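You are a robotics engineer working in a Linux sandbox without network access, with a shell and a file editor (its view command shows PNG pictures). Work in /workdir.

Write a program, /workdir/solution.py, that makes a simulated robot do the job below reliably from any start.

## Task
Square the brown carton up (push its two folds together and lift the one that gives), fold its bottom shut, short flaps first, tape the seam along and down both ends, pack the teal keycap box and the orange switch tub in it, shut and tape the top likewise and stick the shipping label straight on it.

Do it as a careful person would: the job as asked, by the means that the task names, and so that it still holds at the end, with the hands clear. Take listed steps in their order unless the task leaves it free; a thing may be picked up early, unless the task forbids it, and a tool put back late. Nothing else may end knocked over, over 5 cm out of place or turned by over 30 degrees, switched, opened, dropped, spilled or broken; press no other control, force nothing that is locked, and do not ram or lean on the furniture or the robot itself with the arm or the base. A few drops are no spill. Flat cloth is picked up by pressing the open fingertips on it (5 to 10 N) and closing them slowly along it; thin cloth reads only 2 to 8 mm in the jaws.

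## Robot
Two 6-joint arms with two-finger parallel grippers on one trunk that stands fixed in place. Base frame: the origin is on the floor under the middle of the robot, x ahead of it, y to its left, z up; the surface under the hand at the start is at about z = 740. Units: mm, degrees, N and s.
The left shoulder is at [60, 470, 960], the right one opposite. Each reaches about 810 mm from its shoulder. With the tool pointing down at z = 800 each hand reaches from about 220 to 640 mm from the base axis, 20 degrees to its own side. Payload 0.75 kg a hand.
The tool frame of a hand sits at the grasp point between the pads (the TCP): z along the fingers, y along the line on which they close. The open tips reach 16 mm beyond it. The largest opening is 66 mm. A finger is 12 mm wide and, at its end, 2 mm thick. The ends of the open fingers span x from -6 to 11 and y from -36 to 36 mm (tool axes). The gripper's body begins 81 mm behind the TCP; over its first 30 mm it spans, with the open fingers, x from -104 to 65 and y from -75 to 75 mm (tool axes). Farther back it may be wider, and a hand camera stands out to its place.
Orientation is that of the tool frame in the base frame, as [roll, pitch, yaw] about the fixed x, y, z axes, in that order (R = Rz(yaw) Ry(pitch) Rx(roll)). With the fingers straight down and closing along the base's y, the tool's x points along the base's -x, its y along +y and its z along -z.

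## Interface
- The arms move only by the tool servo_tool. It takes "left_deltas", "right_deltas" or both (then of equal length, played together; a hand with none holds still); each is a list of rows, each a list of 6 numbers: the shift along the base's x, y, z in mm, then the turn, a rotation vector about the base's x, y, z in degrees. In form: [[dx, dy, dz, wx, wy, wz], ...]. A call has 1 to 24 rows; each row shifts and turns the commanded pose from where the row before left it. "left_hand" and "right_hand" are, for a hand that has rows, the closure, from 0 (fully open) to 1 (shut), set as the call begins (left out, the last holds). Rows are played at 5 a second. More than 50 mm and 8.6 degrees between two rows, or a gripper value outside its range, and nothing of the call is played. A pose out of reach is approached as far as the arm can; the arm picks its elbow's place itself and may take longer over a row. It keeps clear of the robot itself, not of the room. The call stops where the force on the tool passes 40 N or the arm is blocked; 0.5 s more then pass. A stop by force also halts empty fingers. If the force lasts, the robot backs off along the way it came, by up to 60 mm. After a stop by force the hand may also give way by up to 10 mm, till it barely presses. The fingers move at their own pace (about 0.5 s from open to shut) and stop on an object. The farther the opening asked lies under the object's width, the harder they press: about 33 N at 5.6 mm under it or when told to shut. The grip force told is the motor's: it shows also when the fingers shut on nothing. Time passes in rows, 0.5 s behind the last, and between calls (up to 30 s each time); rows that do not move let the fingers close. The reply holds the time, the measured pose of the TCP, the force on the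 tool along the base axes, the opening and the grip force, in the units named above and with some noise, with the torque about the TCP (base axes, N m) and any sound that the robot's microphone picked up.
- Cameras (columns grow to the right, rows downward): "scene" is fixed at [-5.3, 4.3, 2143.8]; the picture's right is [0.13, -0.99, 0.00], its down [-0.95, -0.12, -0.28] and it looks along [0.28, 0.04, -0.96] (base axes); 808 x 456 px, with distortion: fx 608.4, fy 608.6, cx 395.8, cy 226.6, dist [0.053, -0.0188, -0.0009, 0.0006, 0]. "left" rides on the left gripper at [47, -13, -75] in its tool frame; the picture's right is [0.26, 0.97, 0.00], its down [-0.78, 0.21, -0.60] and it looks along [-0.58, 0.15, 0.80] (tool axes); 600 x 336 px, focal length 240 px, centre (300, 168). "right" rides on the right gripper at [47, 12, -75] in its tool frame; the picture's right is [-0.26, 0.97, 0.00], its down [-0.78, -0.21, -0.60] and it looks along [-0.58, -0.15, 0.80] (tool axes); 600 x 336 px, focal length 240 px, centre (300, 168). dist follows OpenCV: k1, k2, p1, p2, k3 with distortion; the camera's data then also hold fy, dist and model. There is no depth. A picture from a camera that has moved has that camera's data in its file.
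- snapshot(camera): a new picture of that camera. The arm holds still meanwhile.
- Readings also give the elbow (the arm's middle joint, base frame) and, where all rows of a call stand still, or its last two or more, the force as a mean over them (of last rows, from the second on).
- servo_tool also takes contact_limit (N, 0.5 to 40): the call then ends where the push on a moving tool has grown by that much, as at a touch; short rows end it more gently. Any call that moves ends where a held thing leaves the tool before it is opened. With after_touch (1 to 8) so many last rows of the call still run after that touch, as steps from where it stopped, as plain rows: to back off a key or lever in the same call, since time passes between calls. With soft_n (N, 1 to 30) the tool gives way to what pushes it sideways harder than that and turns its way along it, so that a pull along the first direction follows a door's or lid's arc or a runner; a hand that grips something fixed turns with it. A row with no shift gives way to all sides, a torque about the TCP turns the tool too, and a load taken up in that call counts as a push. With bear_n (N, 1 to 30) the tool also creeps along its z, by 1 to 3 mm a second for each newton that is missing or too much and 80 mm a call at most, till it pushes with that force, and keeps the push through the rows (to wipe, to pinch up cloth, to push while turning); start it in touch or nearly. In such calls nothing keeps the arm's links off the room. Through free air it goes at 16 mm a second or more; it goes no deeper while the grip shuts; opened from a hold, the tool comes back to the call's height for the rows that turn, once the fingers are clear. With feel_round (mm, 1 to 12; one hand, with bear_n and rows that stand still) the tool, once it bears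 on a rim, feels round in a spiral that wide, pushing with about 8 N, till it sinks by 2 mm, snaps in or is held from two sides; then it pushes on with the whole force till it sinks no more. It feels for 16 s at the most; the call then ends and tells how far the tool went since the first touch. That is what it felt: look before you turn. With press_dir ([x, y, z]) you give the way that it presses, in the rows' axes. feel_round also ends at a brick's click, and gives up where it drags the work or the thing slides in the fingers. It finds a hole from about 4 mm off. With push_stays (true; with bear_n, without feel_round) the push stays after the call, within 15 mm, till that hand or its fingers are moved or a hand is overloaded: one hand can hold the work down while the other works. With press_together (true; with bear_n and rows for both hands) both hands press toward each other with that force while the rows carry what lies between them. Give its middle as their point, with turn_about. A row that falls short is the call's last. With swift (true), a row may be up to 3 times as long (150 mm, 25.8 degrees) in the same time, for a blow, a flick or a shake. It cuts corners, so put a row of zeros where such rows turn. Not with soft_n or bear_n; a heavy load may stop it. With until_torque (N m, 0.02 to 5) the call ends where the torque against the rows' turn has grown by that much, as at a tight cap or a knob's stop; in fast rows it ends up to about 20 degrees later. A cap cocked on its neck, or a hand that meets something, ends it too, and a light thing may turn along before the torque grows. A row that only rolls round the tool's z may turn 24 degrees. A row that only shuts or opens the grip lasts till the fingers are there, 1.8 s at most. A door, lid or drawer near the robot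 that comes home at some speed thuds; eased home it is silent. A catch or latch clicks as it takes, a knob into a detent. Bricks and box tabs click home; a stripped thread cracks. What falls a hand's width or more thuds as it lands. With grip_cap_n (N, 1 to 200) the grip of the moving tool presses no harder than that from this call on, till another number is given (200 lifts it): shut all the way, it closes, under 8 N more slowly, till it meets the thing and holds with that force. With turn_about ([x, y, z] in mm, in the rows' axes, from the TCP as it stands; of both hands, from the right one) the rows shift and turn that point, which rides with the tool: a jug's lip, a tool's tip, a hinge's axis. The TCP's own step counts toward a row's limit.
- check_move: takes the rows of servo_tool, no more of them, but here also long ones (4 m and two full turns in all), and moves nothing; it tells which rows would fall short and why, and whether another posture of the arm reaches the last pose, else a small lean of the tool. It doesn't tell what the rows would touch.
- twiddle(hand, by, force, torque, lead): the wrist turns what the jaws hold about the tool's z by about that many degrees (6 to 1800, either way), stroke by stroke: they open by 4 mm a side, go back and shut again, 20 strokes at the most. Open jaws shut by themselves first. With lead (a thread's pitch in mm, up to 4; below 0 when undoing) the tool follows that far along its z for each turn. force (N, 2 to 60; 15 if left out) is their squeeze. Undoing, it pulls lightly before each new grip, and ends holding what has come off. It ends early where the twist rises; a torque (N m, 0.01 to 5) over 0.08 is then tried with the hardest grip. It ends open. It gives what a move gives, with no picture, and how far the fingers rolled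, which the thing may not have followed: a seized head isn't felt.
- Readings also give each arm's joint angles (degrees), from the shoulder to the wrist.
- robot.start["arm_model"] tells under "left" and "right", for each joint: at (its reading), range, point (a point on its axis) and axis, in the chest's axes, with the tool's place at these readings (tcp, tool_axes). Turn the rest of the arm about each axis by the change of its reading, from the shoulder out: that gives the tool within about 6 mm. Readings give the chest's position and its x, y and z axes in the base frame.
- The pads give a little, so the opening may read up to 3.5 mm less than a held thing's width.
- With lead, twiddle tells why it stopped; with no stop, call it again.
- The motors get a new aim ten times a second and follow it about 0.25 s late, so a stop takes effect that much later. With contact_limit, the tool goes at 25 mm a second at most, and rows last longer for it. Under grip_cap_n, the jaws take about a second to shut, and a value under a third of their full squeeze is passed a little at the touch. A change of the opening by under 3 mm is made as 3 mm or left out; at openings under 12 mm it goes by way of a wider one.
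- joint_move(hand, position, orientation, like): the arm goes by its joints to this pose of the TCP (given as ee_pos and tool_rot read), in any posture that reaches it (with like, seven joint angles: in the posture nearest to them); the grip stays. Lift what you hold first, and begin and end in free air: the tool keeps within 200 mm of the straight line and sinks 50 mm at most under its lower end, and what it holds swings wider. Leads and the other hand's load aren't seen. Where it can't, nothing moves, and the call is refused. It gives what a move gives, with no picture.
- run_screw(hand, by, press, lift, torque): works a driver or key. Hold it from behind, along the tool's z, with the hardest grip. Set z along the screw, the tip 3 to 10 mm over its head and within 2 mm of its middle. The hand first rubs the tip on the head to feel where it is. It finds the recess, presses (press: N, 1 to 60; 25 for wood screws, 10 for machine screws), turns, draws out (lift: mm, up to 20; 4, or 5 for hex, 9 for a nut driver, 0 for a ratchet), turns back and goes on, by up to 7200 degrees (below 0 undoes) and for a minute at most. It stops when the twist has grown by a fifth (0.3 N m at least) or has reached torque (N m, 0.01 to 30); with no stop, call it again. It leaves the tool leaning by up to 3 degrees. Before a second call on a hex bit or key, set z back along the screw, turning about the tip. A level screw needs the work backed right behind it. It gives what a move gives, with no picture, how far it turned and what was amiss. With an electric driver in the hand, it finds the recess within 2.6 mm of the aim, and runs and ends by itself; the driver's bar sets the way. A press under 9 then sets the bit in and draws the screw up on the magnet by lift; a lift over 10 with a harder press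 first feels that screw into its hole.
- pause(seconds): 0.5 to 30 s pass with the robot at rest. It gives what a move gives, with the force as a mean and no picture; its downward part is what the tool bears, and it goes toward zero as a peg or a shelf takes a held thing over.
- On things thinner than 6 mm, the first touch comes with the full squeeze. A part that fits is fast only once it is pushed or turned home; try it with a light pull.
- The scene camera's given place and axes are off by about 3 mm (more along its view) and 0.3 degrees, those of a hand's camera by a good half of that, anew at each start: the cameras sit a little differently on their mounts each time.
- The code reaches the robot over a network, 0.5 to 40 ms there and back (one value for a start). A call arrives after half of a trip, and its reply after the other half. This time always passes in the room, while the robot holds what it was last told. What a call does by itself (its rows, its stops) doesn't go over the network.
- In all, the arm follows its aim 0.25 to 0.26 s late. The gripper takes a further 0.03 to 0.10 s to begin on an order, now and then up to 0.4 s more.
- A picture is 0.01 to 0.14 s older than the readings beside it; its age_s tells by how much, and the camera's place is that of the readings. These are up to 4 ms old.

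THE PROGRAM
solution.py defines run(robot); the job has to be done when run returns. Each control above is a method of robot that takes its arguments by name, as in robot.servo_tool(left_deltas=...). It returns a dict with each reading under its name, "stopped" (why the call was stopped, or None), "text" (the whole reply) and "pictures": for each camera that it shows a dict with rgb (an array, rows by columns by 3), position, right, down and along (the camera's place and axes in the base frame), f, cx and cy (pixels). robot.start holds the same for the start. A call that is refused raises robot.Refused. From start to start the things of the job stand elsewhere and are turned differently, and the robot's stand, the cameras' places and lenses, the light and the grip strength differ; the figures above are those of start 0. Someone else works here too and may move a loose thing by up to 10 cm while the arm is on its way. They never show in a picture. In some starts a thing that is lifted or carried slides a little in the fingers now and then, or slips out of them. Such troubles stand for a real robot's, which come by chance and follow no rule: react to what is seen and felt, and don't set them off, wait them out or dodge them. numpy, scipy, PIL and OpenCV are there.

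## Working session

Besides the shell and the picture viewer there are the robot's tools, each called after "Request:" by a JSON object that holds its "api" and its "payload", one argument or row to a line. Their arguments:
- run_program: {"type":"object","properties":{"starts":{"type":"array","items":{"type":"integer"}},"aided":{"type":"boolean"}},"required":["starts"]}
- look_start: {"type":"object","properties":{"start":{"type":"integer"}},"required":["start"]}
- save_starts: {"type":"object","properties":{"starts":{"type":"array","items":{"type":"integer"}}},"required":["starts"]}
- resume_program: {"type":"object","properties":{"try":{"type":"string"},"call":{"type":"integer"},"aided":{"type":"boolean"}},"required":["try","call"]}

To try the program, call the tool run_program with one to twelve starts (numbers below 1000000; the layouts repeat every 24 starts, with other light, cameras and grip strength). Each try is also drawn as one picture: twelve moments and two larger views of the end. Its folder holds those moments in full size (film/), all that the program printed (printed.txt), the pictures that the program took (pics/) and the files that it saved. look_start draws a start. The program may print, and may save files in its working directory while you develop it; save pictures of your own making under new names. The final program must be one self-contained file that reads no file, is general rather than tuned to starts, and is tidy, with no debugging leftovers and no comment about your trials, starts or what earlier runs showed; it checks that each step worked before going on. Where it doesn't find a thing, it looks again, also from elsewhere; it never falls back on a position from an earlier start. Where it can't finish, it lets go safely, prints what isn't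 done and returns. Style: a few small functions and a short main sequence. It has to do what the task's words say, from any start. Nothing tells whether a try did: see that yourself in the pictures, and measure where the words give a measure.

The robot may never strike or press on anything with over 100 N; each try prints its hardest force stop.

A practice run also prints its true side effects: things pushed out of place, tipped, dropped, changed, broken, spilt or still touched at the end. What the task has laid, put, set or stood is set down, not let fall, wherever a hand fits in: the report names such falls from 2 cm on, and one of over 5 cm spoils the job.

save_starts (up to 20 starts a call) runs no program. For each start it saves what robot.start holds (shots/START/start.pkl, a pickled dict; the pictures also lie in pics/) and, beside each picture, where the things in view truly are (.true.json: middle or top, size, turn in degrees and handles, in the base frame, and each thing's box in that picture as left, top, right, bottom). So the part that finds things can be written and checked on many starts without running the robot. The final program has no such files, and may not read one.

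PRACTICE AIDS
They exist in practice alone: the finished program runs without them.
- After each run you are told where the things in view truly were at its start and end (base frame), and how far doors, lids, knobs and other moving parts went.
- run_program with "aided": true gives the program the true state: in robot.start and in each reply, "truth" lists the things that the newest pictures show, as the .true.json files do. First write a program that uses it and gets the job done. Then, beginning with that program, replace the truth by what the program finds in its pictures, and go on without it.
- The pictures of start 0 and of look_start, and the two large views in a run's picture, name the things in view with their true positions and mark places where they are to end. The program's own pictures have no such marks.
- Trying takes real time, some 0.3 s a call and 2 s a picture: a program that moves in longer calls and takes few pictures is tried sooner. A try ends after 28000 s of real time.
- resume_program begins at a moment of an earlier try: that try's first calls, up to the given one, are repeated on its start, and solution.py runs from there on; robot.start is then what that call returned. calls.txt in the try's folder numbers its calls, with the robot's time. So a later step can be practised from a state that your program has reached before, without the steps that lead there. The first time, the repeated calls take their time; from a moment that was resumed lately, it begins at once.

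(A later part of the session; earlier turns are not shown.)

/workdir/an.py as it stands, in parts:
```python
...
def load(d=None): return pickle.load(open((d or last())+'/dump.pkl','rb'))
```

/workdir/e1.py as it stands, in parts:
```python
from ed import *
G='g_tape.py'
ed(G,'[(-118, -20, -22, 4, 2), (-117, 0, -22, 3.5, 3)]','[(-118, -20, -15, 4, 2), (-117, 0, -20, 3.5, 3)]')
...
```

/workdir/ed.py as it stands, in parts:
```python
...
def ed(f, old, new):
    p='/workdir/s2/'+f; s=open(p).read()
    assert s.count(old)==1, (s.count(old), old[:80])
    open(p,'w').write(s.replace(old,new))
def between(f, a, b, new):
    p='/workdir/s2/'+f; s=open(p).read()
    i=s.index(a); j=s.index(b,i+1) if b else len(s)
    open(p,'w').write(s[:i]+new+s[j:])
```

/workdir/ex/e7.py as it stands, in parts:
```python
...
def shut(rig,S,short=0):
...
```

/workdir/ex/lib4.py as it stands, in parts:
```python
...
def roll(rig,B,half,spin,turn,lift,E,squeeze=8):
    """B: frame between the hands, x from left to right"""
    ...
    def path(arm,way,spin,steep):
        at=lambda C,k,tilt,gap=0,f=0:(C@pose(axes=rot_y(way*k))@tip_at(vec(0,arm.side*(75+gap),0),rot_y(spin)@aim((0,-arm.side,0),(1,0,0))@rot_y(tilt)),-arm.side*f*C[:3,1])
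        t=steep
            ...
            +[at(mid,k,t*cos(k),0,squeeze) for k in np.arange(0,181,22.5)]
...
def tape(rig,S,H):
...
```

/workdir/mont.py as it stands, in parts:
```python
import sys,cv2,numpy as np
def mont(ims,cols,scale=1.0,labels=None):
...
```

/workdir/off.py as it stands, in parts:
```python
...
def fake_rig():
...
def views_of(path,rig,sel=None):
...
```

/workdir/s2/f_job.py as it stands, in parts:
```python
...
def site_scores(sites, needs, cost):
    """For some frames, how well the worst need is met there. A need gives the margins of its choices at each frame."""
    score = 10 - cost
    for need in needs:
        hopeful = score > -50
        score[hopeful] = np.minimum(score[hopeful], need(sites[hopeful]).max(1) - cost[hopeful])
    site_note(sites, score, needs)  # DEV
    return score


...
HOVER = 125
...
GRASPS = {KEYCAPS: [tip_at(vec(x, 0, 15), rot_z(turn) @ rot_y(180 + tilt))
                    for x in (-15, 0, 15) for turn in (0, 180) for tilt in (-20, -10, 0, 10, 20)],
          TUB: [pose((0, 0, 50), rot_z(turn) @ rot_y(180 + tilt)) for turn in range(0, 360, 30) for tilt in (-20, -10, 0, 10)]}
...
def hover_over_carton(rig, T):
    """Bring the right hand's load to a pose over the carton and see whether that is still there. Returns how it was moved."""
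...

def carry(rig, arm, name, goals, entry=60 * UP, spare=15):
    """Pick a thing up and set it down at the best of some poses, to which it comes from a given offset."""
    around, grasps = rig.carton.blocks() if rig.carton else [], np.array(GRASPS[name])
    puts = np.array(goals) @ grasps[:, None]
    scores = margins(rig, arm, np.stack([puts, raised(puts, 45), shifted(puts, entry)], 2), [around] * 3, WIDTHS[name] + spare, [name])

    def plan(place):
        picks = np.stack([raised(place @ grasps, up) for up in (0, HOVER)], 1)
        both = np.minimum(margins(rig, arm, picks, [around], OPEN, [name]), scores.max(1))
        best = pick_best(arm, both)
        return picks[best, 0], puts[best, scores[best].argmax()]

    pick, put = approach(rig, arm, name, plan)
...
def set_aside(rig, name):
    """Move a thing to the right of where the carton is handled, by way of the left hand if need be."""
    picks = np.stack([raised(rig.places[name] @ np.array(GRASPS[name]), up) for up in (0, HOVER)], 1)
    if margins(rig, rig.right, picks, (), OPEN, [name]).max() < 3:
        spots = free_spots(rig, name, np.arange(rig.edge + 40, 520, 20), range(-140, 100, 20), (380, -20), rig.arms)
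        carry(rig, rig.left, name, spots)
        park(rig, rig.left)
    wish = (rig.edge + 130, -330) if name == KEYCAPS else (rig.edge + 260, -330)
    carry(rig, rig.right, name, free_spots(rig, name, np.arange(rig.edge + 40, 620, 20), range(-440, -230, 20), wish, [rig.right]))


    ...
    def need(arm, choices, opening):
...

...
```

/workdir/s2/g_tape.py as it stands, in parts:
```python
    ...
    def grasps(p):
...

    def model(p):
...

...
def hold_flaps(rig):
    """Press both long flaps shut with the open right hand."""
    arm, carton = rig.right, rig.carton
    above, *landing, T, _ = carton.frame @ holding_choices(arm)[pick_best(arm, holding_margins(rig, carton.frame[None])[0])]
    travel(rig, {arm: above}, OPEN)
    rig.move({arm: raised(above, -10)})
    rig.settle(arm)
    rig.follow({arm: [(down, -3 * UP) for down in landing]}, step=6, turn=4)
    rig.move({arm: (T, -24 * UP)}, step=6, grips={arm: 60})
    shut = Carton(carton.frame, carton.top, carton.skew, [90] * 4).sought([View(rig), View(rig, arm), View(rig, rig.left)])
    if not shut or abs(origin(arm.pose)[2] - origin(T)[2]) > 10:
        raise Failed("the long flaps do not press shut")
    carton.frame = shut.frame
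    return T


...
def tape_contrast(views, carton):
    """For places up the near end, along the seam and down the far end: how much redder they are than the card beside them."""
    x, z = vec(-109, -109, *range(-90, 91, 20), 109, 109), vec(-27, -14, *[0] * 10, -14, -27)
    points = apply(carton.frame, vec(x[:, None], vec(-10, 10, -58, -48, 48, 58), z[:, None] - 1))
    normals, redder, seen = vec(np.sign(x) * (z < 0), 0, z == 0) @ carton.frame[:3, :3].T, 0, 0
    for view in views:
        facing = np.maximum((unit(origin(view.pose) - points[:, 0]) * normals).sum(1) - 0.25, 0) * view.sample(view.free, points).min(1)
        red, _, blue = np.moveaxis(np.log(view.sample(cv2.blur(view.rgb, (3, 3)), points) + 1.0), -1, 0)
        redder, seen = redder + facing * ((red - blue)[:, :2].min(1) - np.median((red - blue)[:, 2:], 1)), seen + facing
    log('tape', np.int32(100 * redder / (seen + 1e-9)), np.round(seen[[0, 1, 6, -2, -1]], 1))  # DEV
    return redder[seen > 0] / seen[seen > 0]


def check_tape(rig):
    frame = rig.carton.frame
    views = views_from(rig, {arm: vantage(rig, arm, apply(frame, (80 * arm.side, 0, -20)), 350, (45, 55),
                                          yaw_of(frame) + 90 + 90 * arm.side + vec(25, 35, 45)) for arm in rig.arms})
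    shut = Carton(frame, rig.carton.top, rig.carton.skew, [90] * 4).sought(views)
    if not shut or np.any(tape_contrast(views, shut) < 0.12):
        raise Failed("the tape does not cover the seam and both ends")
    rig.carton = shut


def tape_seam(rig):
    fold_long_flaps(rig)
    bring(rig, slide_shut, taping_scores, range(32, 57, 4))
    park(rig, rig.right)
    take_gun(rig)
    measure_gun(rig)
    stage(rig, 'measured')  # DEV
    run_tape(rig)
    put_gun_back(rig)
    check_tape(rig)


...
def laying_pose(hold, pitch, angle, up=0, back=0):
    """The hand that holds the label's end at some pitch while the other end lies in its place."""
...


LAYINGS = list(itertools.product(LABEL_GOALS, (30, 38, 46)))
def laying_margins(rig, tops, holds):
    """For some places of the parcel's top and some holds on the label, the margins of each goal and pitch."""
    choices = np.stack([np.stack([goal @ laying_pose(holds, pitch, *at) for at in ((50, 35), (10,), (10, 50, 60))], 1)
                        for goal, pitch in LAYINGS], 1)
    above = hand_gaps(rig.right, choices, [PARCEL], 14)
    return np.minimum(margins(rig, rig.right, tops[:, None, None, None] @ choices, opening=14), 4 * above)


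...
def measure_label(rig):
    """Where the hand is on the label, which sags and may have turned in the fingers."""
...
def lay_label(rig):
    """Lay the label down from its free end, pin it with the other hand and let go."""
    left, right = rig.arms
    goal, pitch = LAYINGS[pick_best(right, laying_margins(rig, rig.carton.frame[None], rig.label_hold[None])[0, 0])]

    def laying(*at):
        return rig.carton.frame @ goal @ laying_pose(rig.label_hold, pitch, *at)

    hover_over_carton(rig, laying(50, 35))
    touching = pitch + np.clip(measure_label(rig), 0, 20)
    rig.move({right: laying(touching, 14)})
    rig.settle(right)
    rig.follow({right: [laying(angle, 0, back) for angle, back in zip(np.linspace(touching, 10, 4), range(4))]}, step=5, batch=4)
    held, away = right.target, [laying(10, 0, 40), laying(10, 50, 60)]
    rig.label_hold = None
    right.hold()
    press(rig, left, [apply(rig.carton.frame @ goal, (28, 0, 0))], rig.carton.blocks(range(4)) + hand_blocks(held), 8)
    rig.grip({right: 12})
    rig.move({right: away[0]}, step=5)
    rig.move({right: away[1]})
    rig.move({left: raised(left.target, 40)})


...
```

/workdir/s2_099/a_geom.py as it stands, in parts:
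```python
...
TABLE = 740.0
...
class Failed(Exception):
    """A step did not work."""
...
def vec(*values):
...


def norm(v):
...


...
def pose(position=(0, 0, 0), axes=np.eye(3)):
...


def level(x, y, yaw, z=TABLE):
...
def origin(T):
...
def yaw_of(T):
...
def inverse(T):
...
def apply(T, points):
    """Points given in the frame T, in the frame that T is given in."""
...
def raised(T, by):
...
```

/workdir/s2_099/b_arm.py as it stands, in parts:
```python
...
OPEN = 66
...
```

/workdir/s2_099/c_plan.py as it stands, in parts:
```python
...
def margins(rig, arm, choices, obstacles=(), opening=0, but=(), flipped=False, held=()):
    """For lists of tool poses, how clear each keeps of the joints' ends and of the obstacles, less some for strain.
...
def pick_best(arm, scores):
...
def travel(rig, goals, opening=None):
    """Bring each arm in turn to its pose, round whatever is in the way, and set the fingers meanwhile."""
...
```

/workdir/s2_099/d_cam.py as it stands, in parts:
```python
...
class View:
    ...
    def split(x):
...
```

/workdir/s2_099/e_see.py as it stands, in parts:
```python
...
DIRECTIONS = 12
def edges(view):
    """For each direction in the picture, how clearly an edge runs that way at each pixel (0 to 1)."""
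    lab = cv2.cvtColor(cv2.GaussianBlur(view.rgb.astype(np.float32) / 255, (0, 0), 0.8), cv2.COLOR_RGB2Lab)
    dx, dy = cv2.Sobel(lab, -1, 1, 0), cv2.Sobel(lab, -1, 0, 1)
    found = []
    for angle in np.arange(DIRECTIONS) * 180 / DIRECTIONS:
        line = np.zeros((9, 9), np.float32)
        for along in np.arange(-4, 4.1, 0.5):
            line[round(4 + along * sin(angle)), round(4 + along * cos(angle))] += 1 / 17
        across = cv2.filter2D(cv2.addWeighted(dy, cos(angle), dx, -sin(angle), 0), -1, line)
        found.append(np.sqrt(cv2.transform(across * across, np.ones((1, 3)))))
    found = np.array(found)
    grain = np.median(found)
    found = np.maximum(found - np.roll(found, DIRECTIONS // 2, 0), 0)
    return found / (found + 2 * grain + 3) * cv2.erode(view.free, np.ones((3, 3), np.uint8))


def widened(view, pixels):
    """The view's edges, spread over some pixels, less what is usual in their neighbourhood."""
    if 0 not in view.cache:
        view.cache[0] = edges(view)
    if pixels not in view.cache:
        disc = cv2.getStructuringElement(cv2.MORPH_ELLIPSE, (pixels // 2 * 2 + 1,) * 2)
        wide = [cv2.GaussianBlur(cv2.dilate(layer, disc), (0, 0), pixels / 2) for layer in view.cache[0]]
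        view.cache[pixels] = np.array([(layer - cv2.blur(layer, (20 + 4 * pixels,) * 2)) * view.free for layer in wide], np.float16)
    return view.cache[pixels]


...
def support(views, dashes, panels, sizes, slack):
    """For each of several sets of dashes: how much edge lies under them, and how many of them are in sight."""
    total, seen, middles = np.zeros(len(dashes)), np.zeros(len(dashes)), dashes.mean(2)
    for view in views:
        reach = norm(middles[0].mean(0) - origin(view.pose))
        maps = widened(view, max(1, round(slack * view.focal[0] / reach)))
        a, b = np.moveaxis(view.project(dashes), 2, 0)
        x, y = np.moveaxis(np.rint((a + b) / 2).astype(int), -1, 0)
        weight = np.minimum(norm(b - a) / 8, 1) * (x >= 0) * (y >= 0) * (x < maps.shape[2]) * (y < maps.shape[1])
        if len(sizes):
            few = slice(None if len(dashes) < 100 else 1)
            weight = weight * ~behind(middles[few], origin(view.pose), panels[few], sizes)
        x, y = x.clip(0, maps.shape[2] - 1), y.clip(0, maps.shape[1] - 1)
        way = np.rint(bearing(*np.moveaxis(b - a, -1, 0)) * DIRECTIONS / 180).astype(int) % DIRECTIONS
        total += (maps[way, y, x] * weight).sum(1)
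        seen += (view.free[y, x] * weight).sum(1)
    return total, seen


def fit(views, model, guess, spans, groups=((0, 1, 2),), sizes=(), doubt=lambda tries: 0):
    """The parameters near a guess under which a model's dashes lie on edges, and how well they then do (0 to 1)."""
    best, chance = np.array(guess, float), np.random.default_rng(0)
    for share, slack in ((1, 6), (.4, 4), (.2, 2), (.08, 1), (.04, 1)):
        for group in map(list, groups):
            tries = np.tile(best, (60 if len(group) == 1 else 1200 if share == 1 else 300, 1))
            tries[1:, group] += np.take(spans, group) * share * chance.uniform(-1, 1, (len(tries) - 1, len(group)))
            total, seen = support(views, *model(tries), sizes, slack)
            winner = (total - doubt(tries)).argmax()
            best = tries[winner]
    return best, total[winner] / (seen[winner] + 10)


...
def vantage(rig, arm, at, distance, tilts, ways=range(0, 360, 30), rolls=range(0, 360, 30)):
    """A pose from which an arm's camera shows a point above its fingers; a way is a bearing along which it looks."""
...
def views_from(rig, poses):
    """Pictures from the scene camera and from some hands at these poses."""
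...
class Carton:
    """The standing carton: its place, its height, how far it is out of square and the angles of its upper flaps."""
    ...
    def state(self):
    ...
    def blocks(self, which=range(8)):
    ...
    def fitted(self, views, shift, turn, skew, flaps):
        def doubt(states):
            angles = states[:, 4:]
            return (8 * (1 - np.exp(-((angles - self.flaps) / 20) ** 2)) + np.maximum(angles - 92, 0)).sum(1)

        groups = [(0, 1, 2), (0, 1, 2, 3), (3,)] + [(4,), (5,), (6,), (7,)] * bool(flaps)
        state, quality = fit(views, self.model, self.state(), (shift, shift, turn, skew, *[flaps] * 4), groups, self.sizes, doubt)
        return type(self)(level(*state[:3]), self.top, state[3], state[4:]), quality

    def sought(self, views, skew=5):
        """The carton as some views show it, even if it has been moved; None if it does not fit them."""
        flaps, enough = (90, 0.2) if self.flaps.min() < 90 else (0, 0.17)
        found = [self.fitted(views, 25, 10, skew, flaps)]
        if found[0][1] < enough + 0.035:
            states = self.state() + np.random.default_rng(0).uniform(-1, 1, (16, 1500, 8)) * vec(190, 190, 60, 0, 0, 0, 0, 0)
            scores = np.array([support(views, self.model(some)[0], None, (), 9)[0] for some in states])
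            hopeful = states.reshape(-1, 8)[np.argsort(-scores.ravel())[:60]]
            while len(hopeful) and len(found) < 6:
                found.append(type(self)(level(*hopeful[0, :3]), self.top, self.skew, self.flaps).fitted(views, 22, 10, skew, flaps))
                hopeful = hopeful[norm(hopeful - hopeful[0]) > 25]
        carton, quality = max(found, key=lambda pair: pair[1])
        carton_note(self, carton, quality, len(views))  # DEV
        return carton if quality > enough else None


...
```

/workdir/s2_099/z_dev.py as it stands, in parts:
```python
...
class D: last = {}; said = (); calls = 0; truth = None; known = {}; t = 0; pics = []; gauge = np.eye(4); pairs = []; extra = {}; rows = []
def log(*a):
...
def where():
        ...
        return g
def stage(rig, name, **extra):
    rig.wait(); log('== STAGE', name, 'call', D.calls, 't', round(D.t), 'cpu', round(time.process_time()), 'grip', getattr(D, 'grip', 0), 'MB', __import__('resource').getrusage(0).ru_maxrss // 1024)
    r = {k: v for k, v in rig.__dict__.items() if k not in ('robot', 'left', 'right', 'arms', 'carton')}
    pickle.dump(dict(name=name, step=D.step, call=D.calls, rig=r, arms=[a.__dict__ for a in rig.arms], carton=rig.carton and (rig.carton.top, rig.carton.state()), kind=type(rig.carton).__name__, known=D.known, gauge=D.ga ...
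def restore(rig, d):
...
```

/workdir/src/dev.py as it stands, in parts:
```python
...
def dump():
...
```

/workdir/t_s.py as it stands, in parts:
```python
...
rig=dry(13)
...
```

View /workdir/v/a.png

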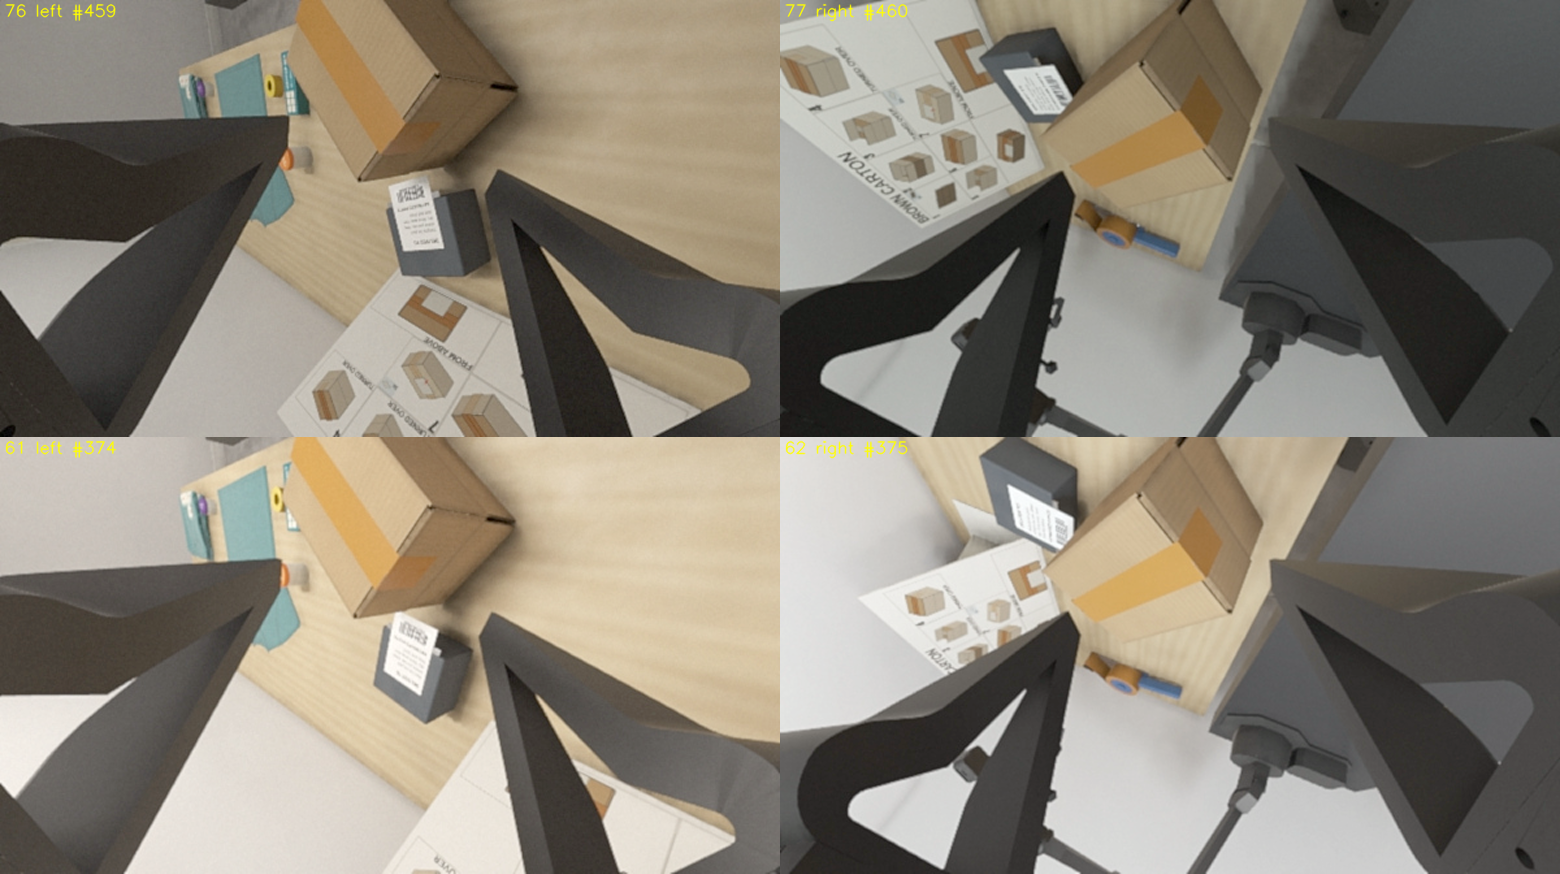

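```bash
cd /workdir; cat > /tmp/e.py <<'E'
import sys; sys.path.insert(0,'/workdir')
from ed import *
ed('e_see.py','''how clearly an edge runs that way at each pixel (0 to 1)."""''','''how clearly an edge runs that way at each pixel (0 to 127)."""''')
ed('e_see.py','''    found = np.array(found)
    grain = np.median(found)
    found = np.maximum(found - np.roll(found, DIRECTIONS // 2, 0), 0)
    return found / (found + 2 * grain + 3) * cv2.erode(view.free, np.ones((3, 3), np.uint8))''','''    grain, free = float(np.median([layer[::3, ::3] for layer in found])), cv2.erode(view.free, np.ones((3, 3), np.uint8))
    clear = (np.maximum(layer - found[i - DIRECTIONS // 2], 0) for i, layer in enumerate(found))
    return np.array([np.int8(127 * layer / (layer + 2 * grain + 3) * free + 0.5) for layer in clear])''')
ed('e_see.py','''        wide = [cv2.GaussianBlur(cv2.dilate(layer, disc), (0, 0), pixels / 2) for layer in view.cache[0]]
        view.cache[pixels] = np.array([(layer - cv2.blur(layer, (20 + 4 * pixels,) * 2)) * view.free for layer in wide], np.float16)''','''        wide = (cv2.GaussianBlur(cv2.dilate(np.float32(layer), disc), (0, 0), pixels / 2) for layer in view.cache[0])
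        view.cache[pixels] = np.array([np.int8(np.rint(layer - cv2.blur(layer, (20 + 4 * pixels,) * 2)) * view.free) for layer in wide])''')
ed('e_see.py','total += (maps[way, y, x] * weight).sum(1)','total += (maps[way, y, x] * weight).sum(1) / 127')
ed('e_see.py','''    for share, slack in ((1, 6), (.4, 4), (.2, 2), (.08, 1), (.04, 1)):
        for group in map(list, groups):
            tries = np.tile(best, (60 if len(group) == 1 else 1200 if share == 1 else 300, 1))
            tries[1:, group] += np.take(spans, group) * share * chance.uniform(-1, 1, (len(tries) - 1, len(group)))
            total, seen = support(views, *model(tries), sizes, slack)
''','''    for share, slack in ((1, 6), (.4, 4), (.2, 2), (.08, 1), (.04, 1)):
        for group in map(list, groups):
            tries = np.tile(best, (4 if share == 1 and len(group) > 1 else 1, 60 if len(group) == 1 else 300, 1))
            tries[:, 1:, group] += np.take(spans, group) * share * chance.uniform(-1, 1, tries[:, 1:, group].shape)
            total, seen = np.concatenate([support(views, *model(some), sizes, slack) for some in tries], 1)
            tries = np.concatenate(tries)
''')
ed('e_see.py','''        flaps, enough = (90, 0.2) if self.flaps.min() < 90 else (0, 0.17)
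        found = [self.fitted(views, 25, 10, skew, flaps)]''','''        shift, flaps, enough = 25, 90, 0.2
        if self.flaps.min() >= 90:
            self.skew, skew, shift, flaps, enough = 0, 0, 12, 0, 0.17
        found = [self.fitted(views, shift, 10, skew, flaps)]''')
ed('e_see.py','uniform(-1, 1, (16, 1500, 8))','uniform(-1, 1, (60, 400, 8))')
ed('e_see.py','''        groups = [(0, 1, 2), (0, 1, 2, 3), (3,)] + [(4,), (5,), (6,), (7,)] * bool(flaps)''','''        groups = [(0, 1, 2), (0, 1, 2, 3)] + [(3,), (4,), (5,), (6,), (7,)] * bool(flaps)''')
ed('f_job.py','''        hopeful = score > -50
        score[hopeful] = np.minimum(score[hopeful], need(sites[hopeful]).max(1) - cost[hopeful])''','''        hopeful = np.flatnonzero(score > -50)
        for some in np.split(hopeful, range(40, len(hopeful), 40)):
            score[some] = np.minimum(score[some], need(sites[some]).max(1) - cost[some])''')
# grasps
ed('f_job.py','''for x in (-15, 0, 15) for turn in (0, 180) for tilt in (-20, -10, 0, 10, 20)],''','''for x in range(-45, 46, 15) for turn in (0, 180) for tilt in (-32, -20, -10, 0, 10, 20, 32)],''')
ed('f_job.py','''        picks = np.stack([raised(place @ grasps, up) for up in (0, HOVER)], 1)
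        both = np.minimum(margins(rig, arm, picks, [around], OPEN, [name]), scores.max(1))
        best = pick_best(arm, both)
        return picks[best, 0], puts[best, scores[best].argmax()]
''','''        best = pick_best(arm, np.minimum(picking_margins(rig, arm, name, place), scores.max(1)) - norm(origin(grasps)[:, :2]) / 8)
        return place @ grasps[best], puts[best, scores[best].argmax()]
''')
ed('f_job.py','''def carry(rig, arm,''','''def picking_margins(rig, arm, name, place):
    picks = np.stack([raised(place @ np.array(GRASPS[name]), up) for up in (0, 30, HOVER)], 1)
    return margins(rig, arm, picks, [rig.carton.blocks() if rig.carton else []], OPEN, [name])


def carry(rig, arm,''')
ed('f_job.py','''    picks = np.stack([raised(rig.places[name] @ np.array(GRASPS[name]), up) for up in (0, HOVER)], 1)
    if margins(rig, rig.right, picks, (), OPEN, [name]).max() < 3:
''','''    left, right = (picking_margins(rig, arm, name, rig.places[name]).max() for arm in rig.arms)
    if right < min(3, left - 6):
''')
# tape check
between('g_tape.py','''    log('tape', np.int32''','def tape_seam(','''    log('tape', np.int32(100 * redder / (seen + 1e-9)), np.round(seen[[0, 1, 6, -2, -1]], 1))  # DEV
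    return redder / (seen + 1e-9)


def check_tape(rig):
    """Look at both ends, and from further sides if need be: a gleam can hide the tape."""
    frame, contrast = rig.carton.frame, 0
    for ways in ((25, 35, 45), (60, 70), (-10, 0, 10)):
        views = views_from(rig, {arm: vantage(rig, arm, apply(frame, (80 * arm.side, 0, -20)), 350, (45, 55),
                                              yaw_of(frame) + 90 + 90 * arm.side + vec(*ways)) for arm in rig.arms})
        rig.carton = rig.carton.sought(views) or rig.carton
        contrast = np.maximum(contrast, tape_contrast(views, rig.carton))
        if contrast.min() > 0.1:
            return
    raise Failed("the tape does not cover the seam and both ends")


''')
# label
ed('g_tape.py','for at in ((50, 35), (10,), (10, 50, 60))]','for at in ((50, 35), (45,), (28,), (10,), (10, 50, 60))]')
ed('g_tape.py','''    goal, pitch = LAYINGS[pick_best(right, laying_margins(rig, rig.carton.frame[None], rig.label_hold[None])[0, 0])]

    def laying(*at):
        return rig.carton.frame @ goal @ laying_pose(rig.label_hold, pitch, *at)

    hover_over_carton(rig, laying(50, 35))
    touching = pitch + np.clip(measure_label(rig), 0, 20)
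''','''
    def plan():
        return LAYINGS[pick_best(right, laying_margins(rig, rig.carton.frame[None], rig.label_hold[None])[0, 0])]

    def laying(*at):
        return rig.carton.frame @ goal @ laying_pose(rig.label_hold, pitch, *at)

    goal, pitch = plan()
    hover_over_carton(rig, laying(50, 35))
    sag = np.clip(measure_label(rig), 0, 20)
    goal, pitch = plan()
    travel(rig, {right: laying(50, 35)})
    touching = pitch + sag
''')
ed('z_dev.py','''def stage(rig, name, **extra):
''','''def stage(rig, name, **extra):
    for p in D.pics:
        if p['view']: p['view'].cache.clear()
''')
ed('z_dev.py',"""and wh""","""and where().split(':')[0] not in ('slide_shut', 'drag') and wh""")
E
python3 /tmp/e.py; ./mk.sh; cat off.py | head -40; cat t_s.py | head -30
```

```text
# offline helpers on the new sources
import pickle,glob,sys,time,types
for f in sorted(glob.glob('/workdir/s2/[a-x]_*.py')): exec(compile(open(f).read(),f,'exec'))
from mont import mont
np.set_printoptions(suppress=True, linewidth=200, precision=1)
log=print
def note(*a): pass
keep=plan_note=route_note=find_note=carton_note=note
def fake_rig():
    r=types.SimpleNamespace(start=pickle.load(open('/workdir/shots/0/start.pkl','rb'))); return Rig(r)
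def views_of(path,rig,sel=None):
    out=[]; P=pickle.load(open(path if path.endswith('pkl') else path+'/dump.pkl','rb'))['pics']
    for p in (P if sel is None else [P[i] for i in sel]):
        v=View.__new__(View); v.pose,v.focal,v.centre,v.dist,v.name=p['pose'],p['focal'],p['centre'],p['dist'],p['cam']
        v.rgb=p['rgb'] if p['rgb'].ndim==3 else cv2.imdecode(p['rgb'],1)
        v.arm={'left':rig.left,'right':rig.right}.get(v.name); v.truth=p['truth']; v.cache={}; v.call=p['call']; v.extra=p
        for a in rig.arms: a.q=p['q'][a.name] if 'q' in p else joints(a.side,p['tools'][a.name]); a.opening=p['opening'][a.name]
        if '066' in path and len(out)<19:
            for a,(o,m) in zip(rig.arms,pickle.load(open(path+'/cal.pkl','rb'))[0]): a.q=a.q+o
        v.free=v.free_of_arms(rig); out.append(v)
    return out
def draw(v,dashes=None,col=(0,255,0),im=None,mask=True):
    if im is None:
        im=(255*(v.rgb[...,::-1]/255.)**.75).astype(np.uint8).copy()
        if mask: im[(v.free-cv2.erode(v.free,np.ones((3,3))))>0]=(0,0,255)
    if dashes is not None:
        for a in v.project(dashes.mean(1)):
            if np.abs(a).max()<2000: cv2.circle(im,tuple(np.rint(a).astype(int)),1,col,-1)
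    return im
def true_place(T,name):
    if name==FLAT: t=T['brown carton inside']; return level(*t['top'][:2],t['yaw'])@pose((75,40,0))
    t=T[{KEYCAPS:'teal keycap box',TUB:'orange switch tub',GUN:'blue tape gun',LABEL:'shipping label'}[name]]
    return level(*t['centre'][:2],t['yaw']+90*(name==LABEL))
exec(open('dry.py').read().split("if __name__")[0])
LAST=2
rig=dry(13)
print({k:(np.int32(origin(T)[:2]),int(yaw_of(T))) for k,T in rig.places.items()})
needs = [(rig.left, FRONT_WALL @ np.array([[T]]), {}) for T in (fold_poses(16, (12, 0))[0], wedge_pose(0), wedge_pose(90))]+[(rig.right, FRONT_WALL @ np.array([[T]]), {"opening": OPEN}) for T in (fold_poses(16, (0, 12))[1], fold_poses(0, angle=90)[1])]
needs += [(arm, clamp_choices(arm.side, standing_way(FRONT_WALL)), {"opening": OPEN}) for arm in rig.arms]
for x,y,yaw in ((340,165,-100),(340,150,-100),(320,150,-92),(310,140,-88),(360,165,-110),(375,168,-117)):
    S=level(x,y,yaw); print(x,y,yaw,footprint_gaps(rig,S[None],181,120,[FLAT]),[round(margins(rig, a, S @ c, but=[FLAT], **d).max()) for a, c, d in needs])
```

```bash
cd /workdir; cat > t_fit.py <<'E'
from off import *
import resource
rig=fake_rig()
for run in sys.argv[1:]:
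    d='runs/'+run; P=pickle.load(open(d+'/dump.pkl','rb'))['pics']
    for i,p in enumerate(P):
        if 'fit' in p and p['fit'][2] is not None and p['carton'] and (p['fit'][0][4:]==90).all() and P[i-2]['cam']=='scene':
            top,st=p['carton']; vs=views_of(d,rig,[i-2,i-1,i]); q=[]
            carton_note=lambda o,c,qq,n:q.append(qq)
            t=time.time(); c=Carton(level(*st[:3]),top,st[3],[90]*4).sought(vs); tr=p['fit'][2]
            e=lambda s:np.r_[apply(inverse(level(*tr[:3])),[*s[:2],TABLE])[:2],s[2]-tr[2]].round(1)
            print(run,p['where'][:9],'prior',e(st),'old',e(p['fit'][0]),'%.2f'%p['fit'][1],'new',c and e(c.state()),'%.2f'%q[-1],'%.1fs'%(time.time()-t))
print(resource.getrusage(0).ru_maxrss//1024)
E
python3 t_fit.py 099_start10 099_start6 099_start7 096_start4 & /usr/bin/time -f "%M KB" python3 dry.py 13 2>&1 | grep -v "site\|inside" | cut -c1-400; wait
```

```text
bash: line 546: /usr/bin/time: No such file or directoryTraceback (most recent call last):
  File "/workdir/t_fit.py", line 12, in <module>
    print(run,p['where'][:9],'prior',e(st),'old',e(p['fit'][0]),'%.2f'%p['fit'][1],'new',c and e(c.state()),'%.2f'%q[-1],'%.1fs'%(time.time()-t))
                                                                                                                   ~^^^^
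IndexError: list index out of range
```

```bash
cd /workdir; sed -i 's/carton_note=lambda o,c,qq,n:q.append(qq)/import off; off.carton_note=lambda o,c,qq,n:q.append(qq)/' t_fit.py; grep -n "calls.*cpu" dry.py | cut -c1-200;  sed -i "s/'cpu', *round(time.process_time()/'MB',__import__('resource').getrusage(0).ru_maxrss\/\/1024,&/" dry.py; python3 t_fit.py 099_start10 099_start6 099_start7 096_start4 > /tmp/o1 2>&1 & python3 dry.py 13 2>&1 | grep -v "site\|inside" | cut -c1-500; wait; cat /tmp/o1
```

```text
64:    print('    calls',D.calls,'cpu',round(time.time()-t),' '.join('%s/%s/%s:%d'%(*k,v) for k,v in fake.worst.items()))
start 13 edge 194.0
    slide clearance -12.0 8 88 [ 374  175 -117] [ 314  130 -100]
    plan stand_up:1439 l -4
    plan turn_over:2065 r 2
    label in hand [0. 0. 0. 0. 0.] 1
    label [  0.  26. -77.] 0.0
    calls 447 cpu 25 set_down/l/flat carton:-11 carry/r/flat carton:2 wedge_open/l/furn1:2 stand_up/l/furn0:1 stand_up/l/tape gun:0 turn_over/r/label:1 take_label/r/label:-72
099_start10 hold_flap prior [-2.1  6.2 -3.2] old [6.8 0.1 0.7] 0.29 new [-2.   1.7  0.1] 0.28 1.5s
099_start10 check_tap prior [ 6.8 -3.1  0.7] old [ 1.7  0.1 -0.6] 0.22 new [ 1.3  0.1 -1.2] 0.19 15.4s
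099_start10 views_of_ prior [ 6.8 -3.1  0.7] old [1.6 0.3 0.2] 0.24 new [ 1.4  0.3 -0.3] 0.22 1.3s
099_start10 hold_flap prior [ 0.1 -1.1  0.2] old [-8.9 -0.3  0.2] 0.24 new [2.1 0.3 0.3] 0.25 1.5s
099_start10 check_tap prior [-6.9  0.9  0.6] old [ 0.4 -0.4 -0.5] 0.23 new [-1.2  0.7 -0.6] 0.21 1.4s
099_start10 views_of_ prior [-6.9  0.9  0.6] old [ 1.1 -0.5  0.3] 0.25 new [0.3 0.3 0.5] 0.23 1.3s
099_start10 hold_flap prior [-0.2 -1.8  0.3] old [ 4.2 25.3  0.1] 0.22 new [7.  0.7 0.2] 0.23 1.5s
099_start10 views_of_ prior [19.9 38.   1.9] old [ 3.3 23.7 -1.2] 0.21 new [ 0.1 -0.1 -0.2] 0.23 13.7s
099_start10 hold_flap prior [ 1.4 21.2 -0.6] old [7.8 1.4 0.8] 0.28 new [9.9 2.8 2. ] 0.21 1.5s
099_start10 check_tap prior [8.4 1.3 1. ] old [ 0.1  0.3 -0.7] 0.23 new [-1.2  0.1 -1.2] 0.21 1.3s
099_start6 hold_flap prior [-0.3  3.1 -1.5] old [ 7.2  0.1 -0.2] 0.27 new [ 7.2  0.2 -0.2] 0.27 1.5s
099_start6 check_tap prior [ 7.8 -2.   0.2] old [ 0.9 -0.6  0.3] 0.22 new [ 2.  -0.3 -0.3] 0.21 1.4s
099_start6 views_of_ prior [ 1.8  2.4 -1.4] old [-0.1  0.2  0.2] 0.25 new [-0.3  0.4  0. ] 0.25 1.4s
099_start6 hold_flap prior [ 0.3  2.  -1.1] old [ 0.8  1.8 -0.1] 0.26 new [ 3.9  1.5 -0.1] 0.25 1.5s
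099_start6 check_tap prior [2.4 2.6 0.3] old [-0.3 -0.4 -0.7] 0.23 new [ 0.7  0.1 -0.5] 0.23 1.3s
099_start6 views_of_ prior [-0.3 -0.4 -0.7] old [-0.1 -0.2 -0.2] 0.23 new [-0.1 -0.   0.1] 0.23 1.3s
099_start6 views_of_ prior [ 3.4  1.  -0.7] old [ 0.4 -1.2 -0. ] 0.23 new [ 1.  -0.5 -0.1] 0.22 1.4s
099_start6 views_of_ prior [ 1.  -0.7 -0. ] old [0.3 0.2 0.1] 0.22 new [1.3 0.3 0.1] 0.21 1.3s
099_start7 hold_flap prior [-4.6  5.8 -4.3] old [ 0.2 -1.3  1.2] 0.30 new [-2.  -3.4  2.7] 0.26 1.4s
099_start7 check_tap prior [ 1.8 -1.2  1.4] old [ 0.6 -0.7  0.4] 0.24 new [ 0.2 -0.9 -0.2] 0.21 1.4s
099_start7 views_of_ prior [2.7 1.6 0.8] old [ 0.4 -0.4  0.1] 0.26 new [-0.1  0.3 -0.4] 0.26 1.4s
099_start7 hold_flap prior [-1.5  0.1 -0.9] old [-4.5  1.8  0.5] 0.26 new [-5.1  1.8  0.7] 0.23 1.4s
099_start7 check_tap prior [-3.4  2.9  0.5] old [-0.  -1.3  0.2] 0.25 new [-0.3 -1.   0.3] 0.25 1.3s
099_start7 views_of_ prior [-0.  -1.3  0.2] old [ 0.  -0.9  0.5] 0.24 new [ 0.4 -0.9  0.4] 0.22 1.3s
099_start7 views_of_ prior [ 0.4 -2.7  1.6] old [ 0.3 -0.7  0.4] 0.23 new [ 0.6 -1.2  0.3] 0.22 1.6s
099_start7 views_of_ prior [ 2.5 -1.1  0.5] old [ 1.1 -0.3  0.4] 0.23 new [-0.2 -0.2  0.7] 0.21 1.4s
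096_start4 hold_flap prior [ 0.8  1.8 -0.9] old [-1.9  3.  -0.7] 0.23 new [-3.4  2.9 -0.6] 0.24 1.4s
096_start4 hold_flap prior [ 0.2 -0.5 -0.3] old [ 0.5 27.5 -0.9] 0.22 new [ 0.3 27.6 -0.9] 0.22 1.4s
230
```

```bash
cd /workdir; cat > /tmp/e.py <<'E'
import sys; sys.path.insert(0,'/workdir')
from ed import *
ed('e_see.py','''            angles = states[:, 4:]
            return (8 * (1 - np.exp(-((angles - self.flaps) / 20) ** 2)) + np.maximum(angles - 92, 0)).sum(1)
''','''            angles, moved = states[:, 4:], norm(states[:, :2] - origin(self.frame)[:2]) / shift
            return (8 * (1 - np.exp(-((angles - self.flaps) / 20) ** 2)) + np.maximum(angles - 92, 0)).sum(1) + 3 * moved ** 2
''')
ed('g_tape.py','''    carton.frame = shut.frame
    return T''','''    lengthwise = apply(inverse(carton.frame), origin(shut.frame))[0]  # the hands hide the ends, so this shows poorly
    carton.frame = shut.frame @ pose((-np.clip(0.8 * lengthwise, -10, 10), 0, 0))
    return T''')
E
python3 /tmp/e.py; ./mk.sh; sed -i "s/print('    calls',D.calls,/print('    calls',D.calls,'MB',__import__('resource').getrusage(0).ru_maxrss\/\/1024,/" dry.py;  python3 t_fit.py 099_start10 096_start4 > /tmp/o1 2>&1 & python3 dry.py 17 2>&1 | grep -v "site\|inside" | cut -c1-300; wait; cat /tmp/o1 | cut -c13-
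```

```text
start 17 edge 250.0
    slide clearance 15.0 17 21 [ 490  325 -115] [ 415  250 -115] [ 400  175 -107] [ 370  100 -100]
    slide clearance 34.0 10 11 [ 415  220 -115] [ 370  145 -100]
    plan take_label:2163 r -1
    label in hand [0. 0. 0. 0. 0.] 1
    label [  0.  26. -77.] 0.0
    calls 447 MB 120 cpu 18 take_label/r/label:-72
hold_flap prior [-2.1  6.2 -3.2] old [6.8 0.1 0.7] 0.29 new [-3.   1.8 -0.1] 0.29 1.5s
check_tap prior [ 6.8 -3.1  0.7] old [ 1.7  0.1 -0.6] 0.22 new [ 1.3  0.1 -1.2] 0.19 13.7s
views_of_ prior [ 6.8 -3.1  0.7] old [1.6 0.3 0.2] 0.24 new [ 1.4  0.2 -0.3] 0.22 1.5s
hold_flap prior [ 0.1 -1.1  0.2] old [-8.9 -0.3  0.2] 0.24 new [2.1 0.4 0.3] 0.25 1.4s
check_tap prior [-6.9  0.9  0.6] old [ 0.4 -0.4 -0.5] 0.23 new [-1.1  0.8 -0.7] 0.21 1.4s
views_of_ prior [-6.9  0.9  0.6] old [ 1.1 -0.5  0.3] 0.25 new [ 0.4 -0.1  0.4] 0.23 1.3s
hold_flap prior [-0.2 -1.8  0.3] old [ 4.2 25.3  0.1] 0.22 new [ 1.6  0.5 -0.1] 0.24 1.4s
views_of_ prior [19.9 38.   1.9] old [ 3.3 23.7 -1.2] 0.21 new [0.1 0.1 0. ] 0.23 13.4s
hold_flap prior [ 1.4 21.2 -0.6] old [7.8 1.4 0.8] 0.28 new [ 3.2 -0.6 -0.5] 0.26 14.3s
check_tap prior [8.4 1.3 1. ] old [ 0.1  0.3 -0.7] 0.23 new [-0.7 -0.5 -1.2] 0.21 1.3s
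old_flap prior [ 0.8  1.8 -0.9] old [-1.9  3.  -0.7] 0.23 new [-3.4  3.  -0.7] 0.24 1.3s
old_flap prior [ 0.2 -0.5 -0.3] old [ 0.5 27.5 -0.9] 0.22 new [ 2.7 26.8 -0.8] 0.22 13.0s
```

```bash
cd /workdir; cat > /tmp/e.py <<'E'
import sys; sys.path.insert(0,'/workdir')
from ed import *
ed('e_see.py','''        carton, quality = max(found, key=lambda pair: pair[1])
        carton_note''','''        carton, quality = max(found, key=lambda pair: pair[1] + 0.025 * (pair is found[0]))
        carton_note''')
E
python3 /tmp/e.py; ./mk.sh; python3 t_fit.py 096_start4 | cut -c13-
```

```text
old_flap prior [ 0.8  1.8 -0.9] old [-1.9  3.  -0.7] 0.23 new [-3.4  3.  -0.7] 0.24 1.5s
old_flap prior [ 0.2 -0.5 -0.3] old [ 0.5 27.5 -0.9] 0.22 new [ 2.7 26.8 -0.8] 0.22 13.6s
```

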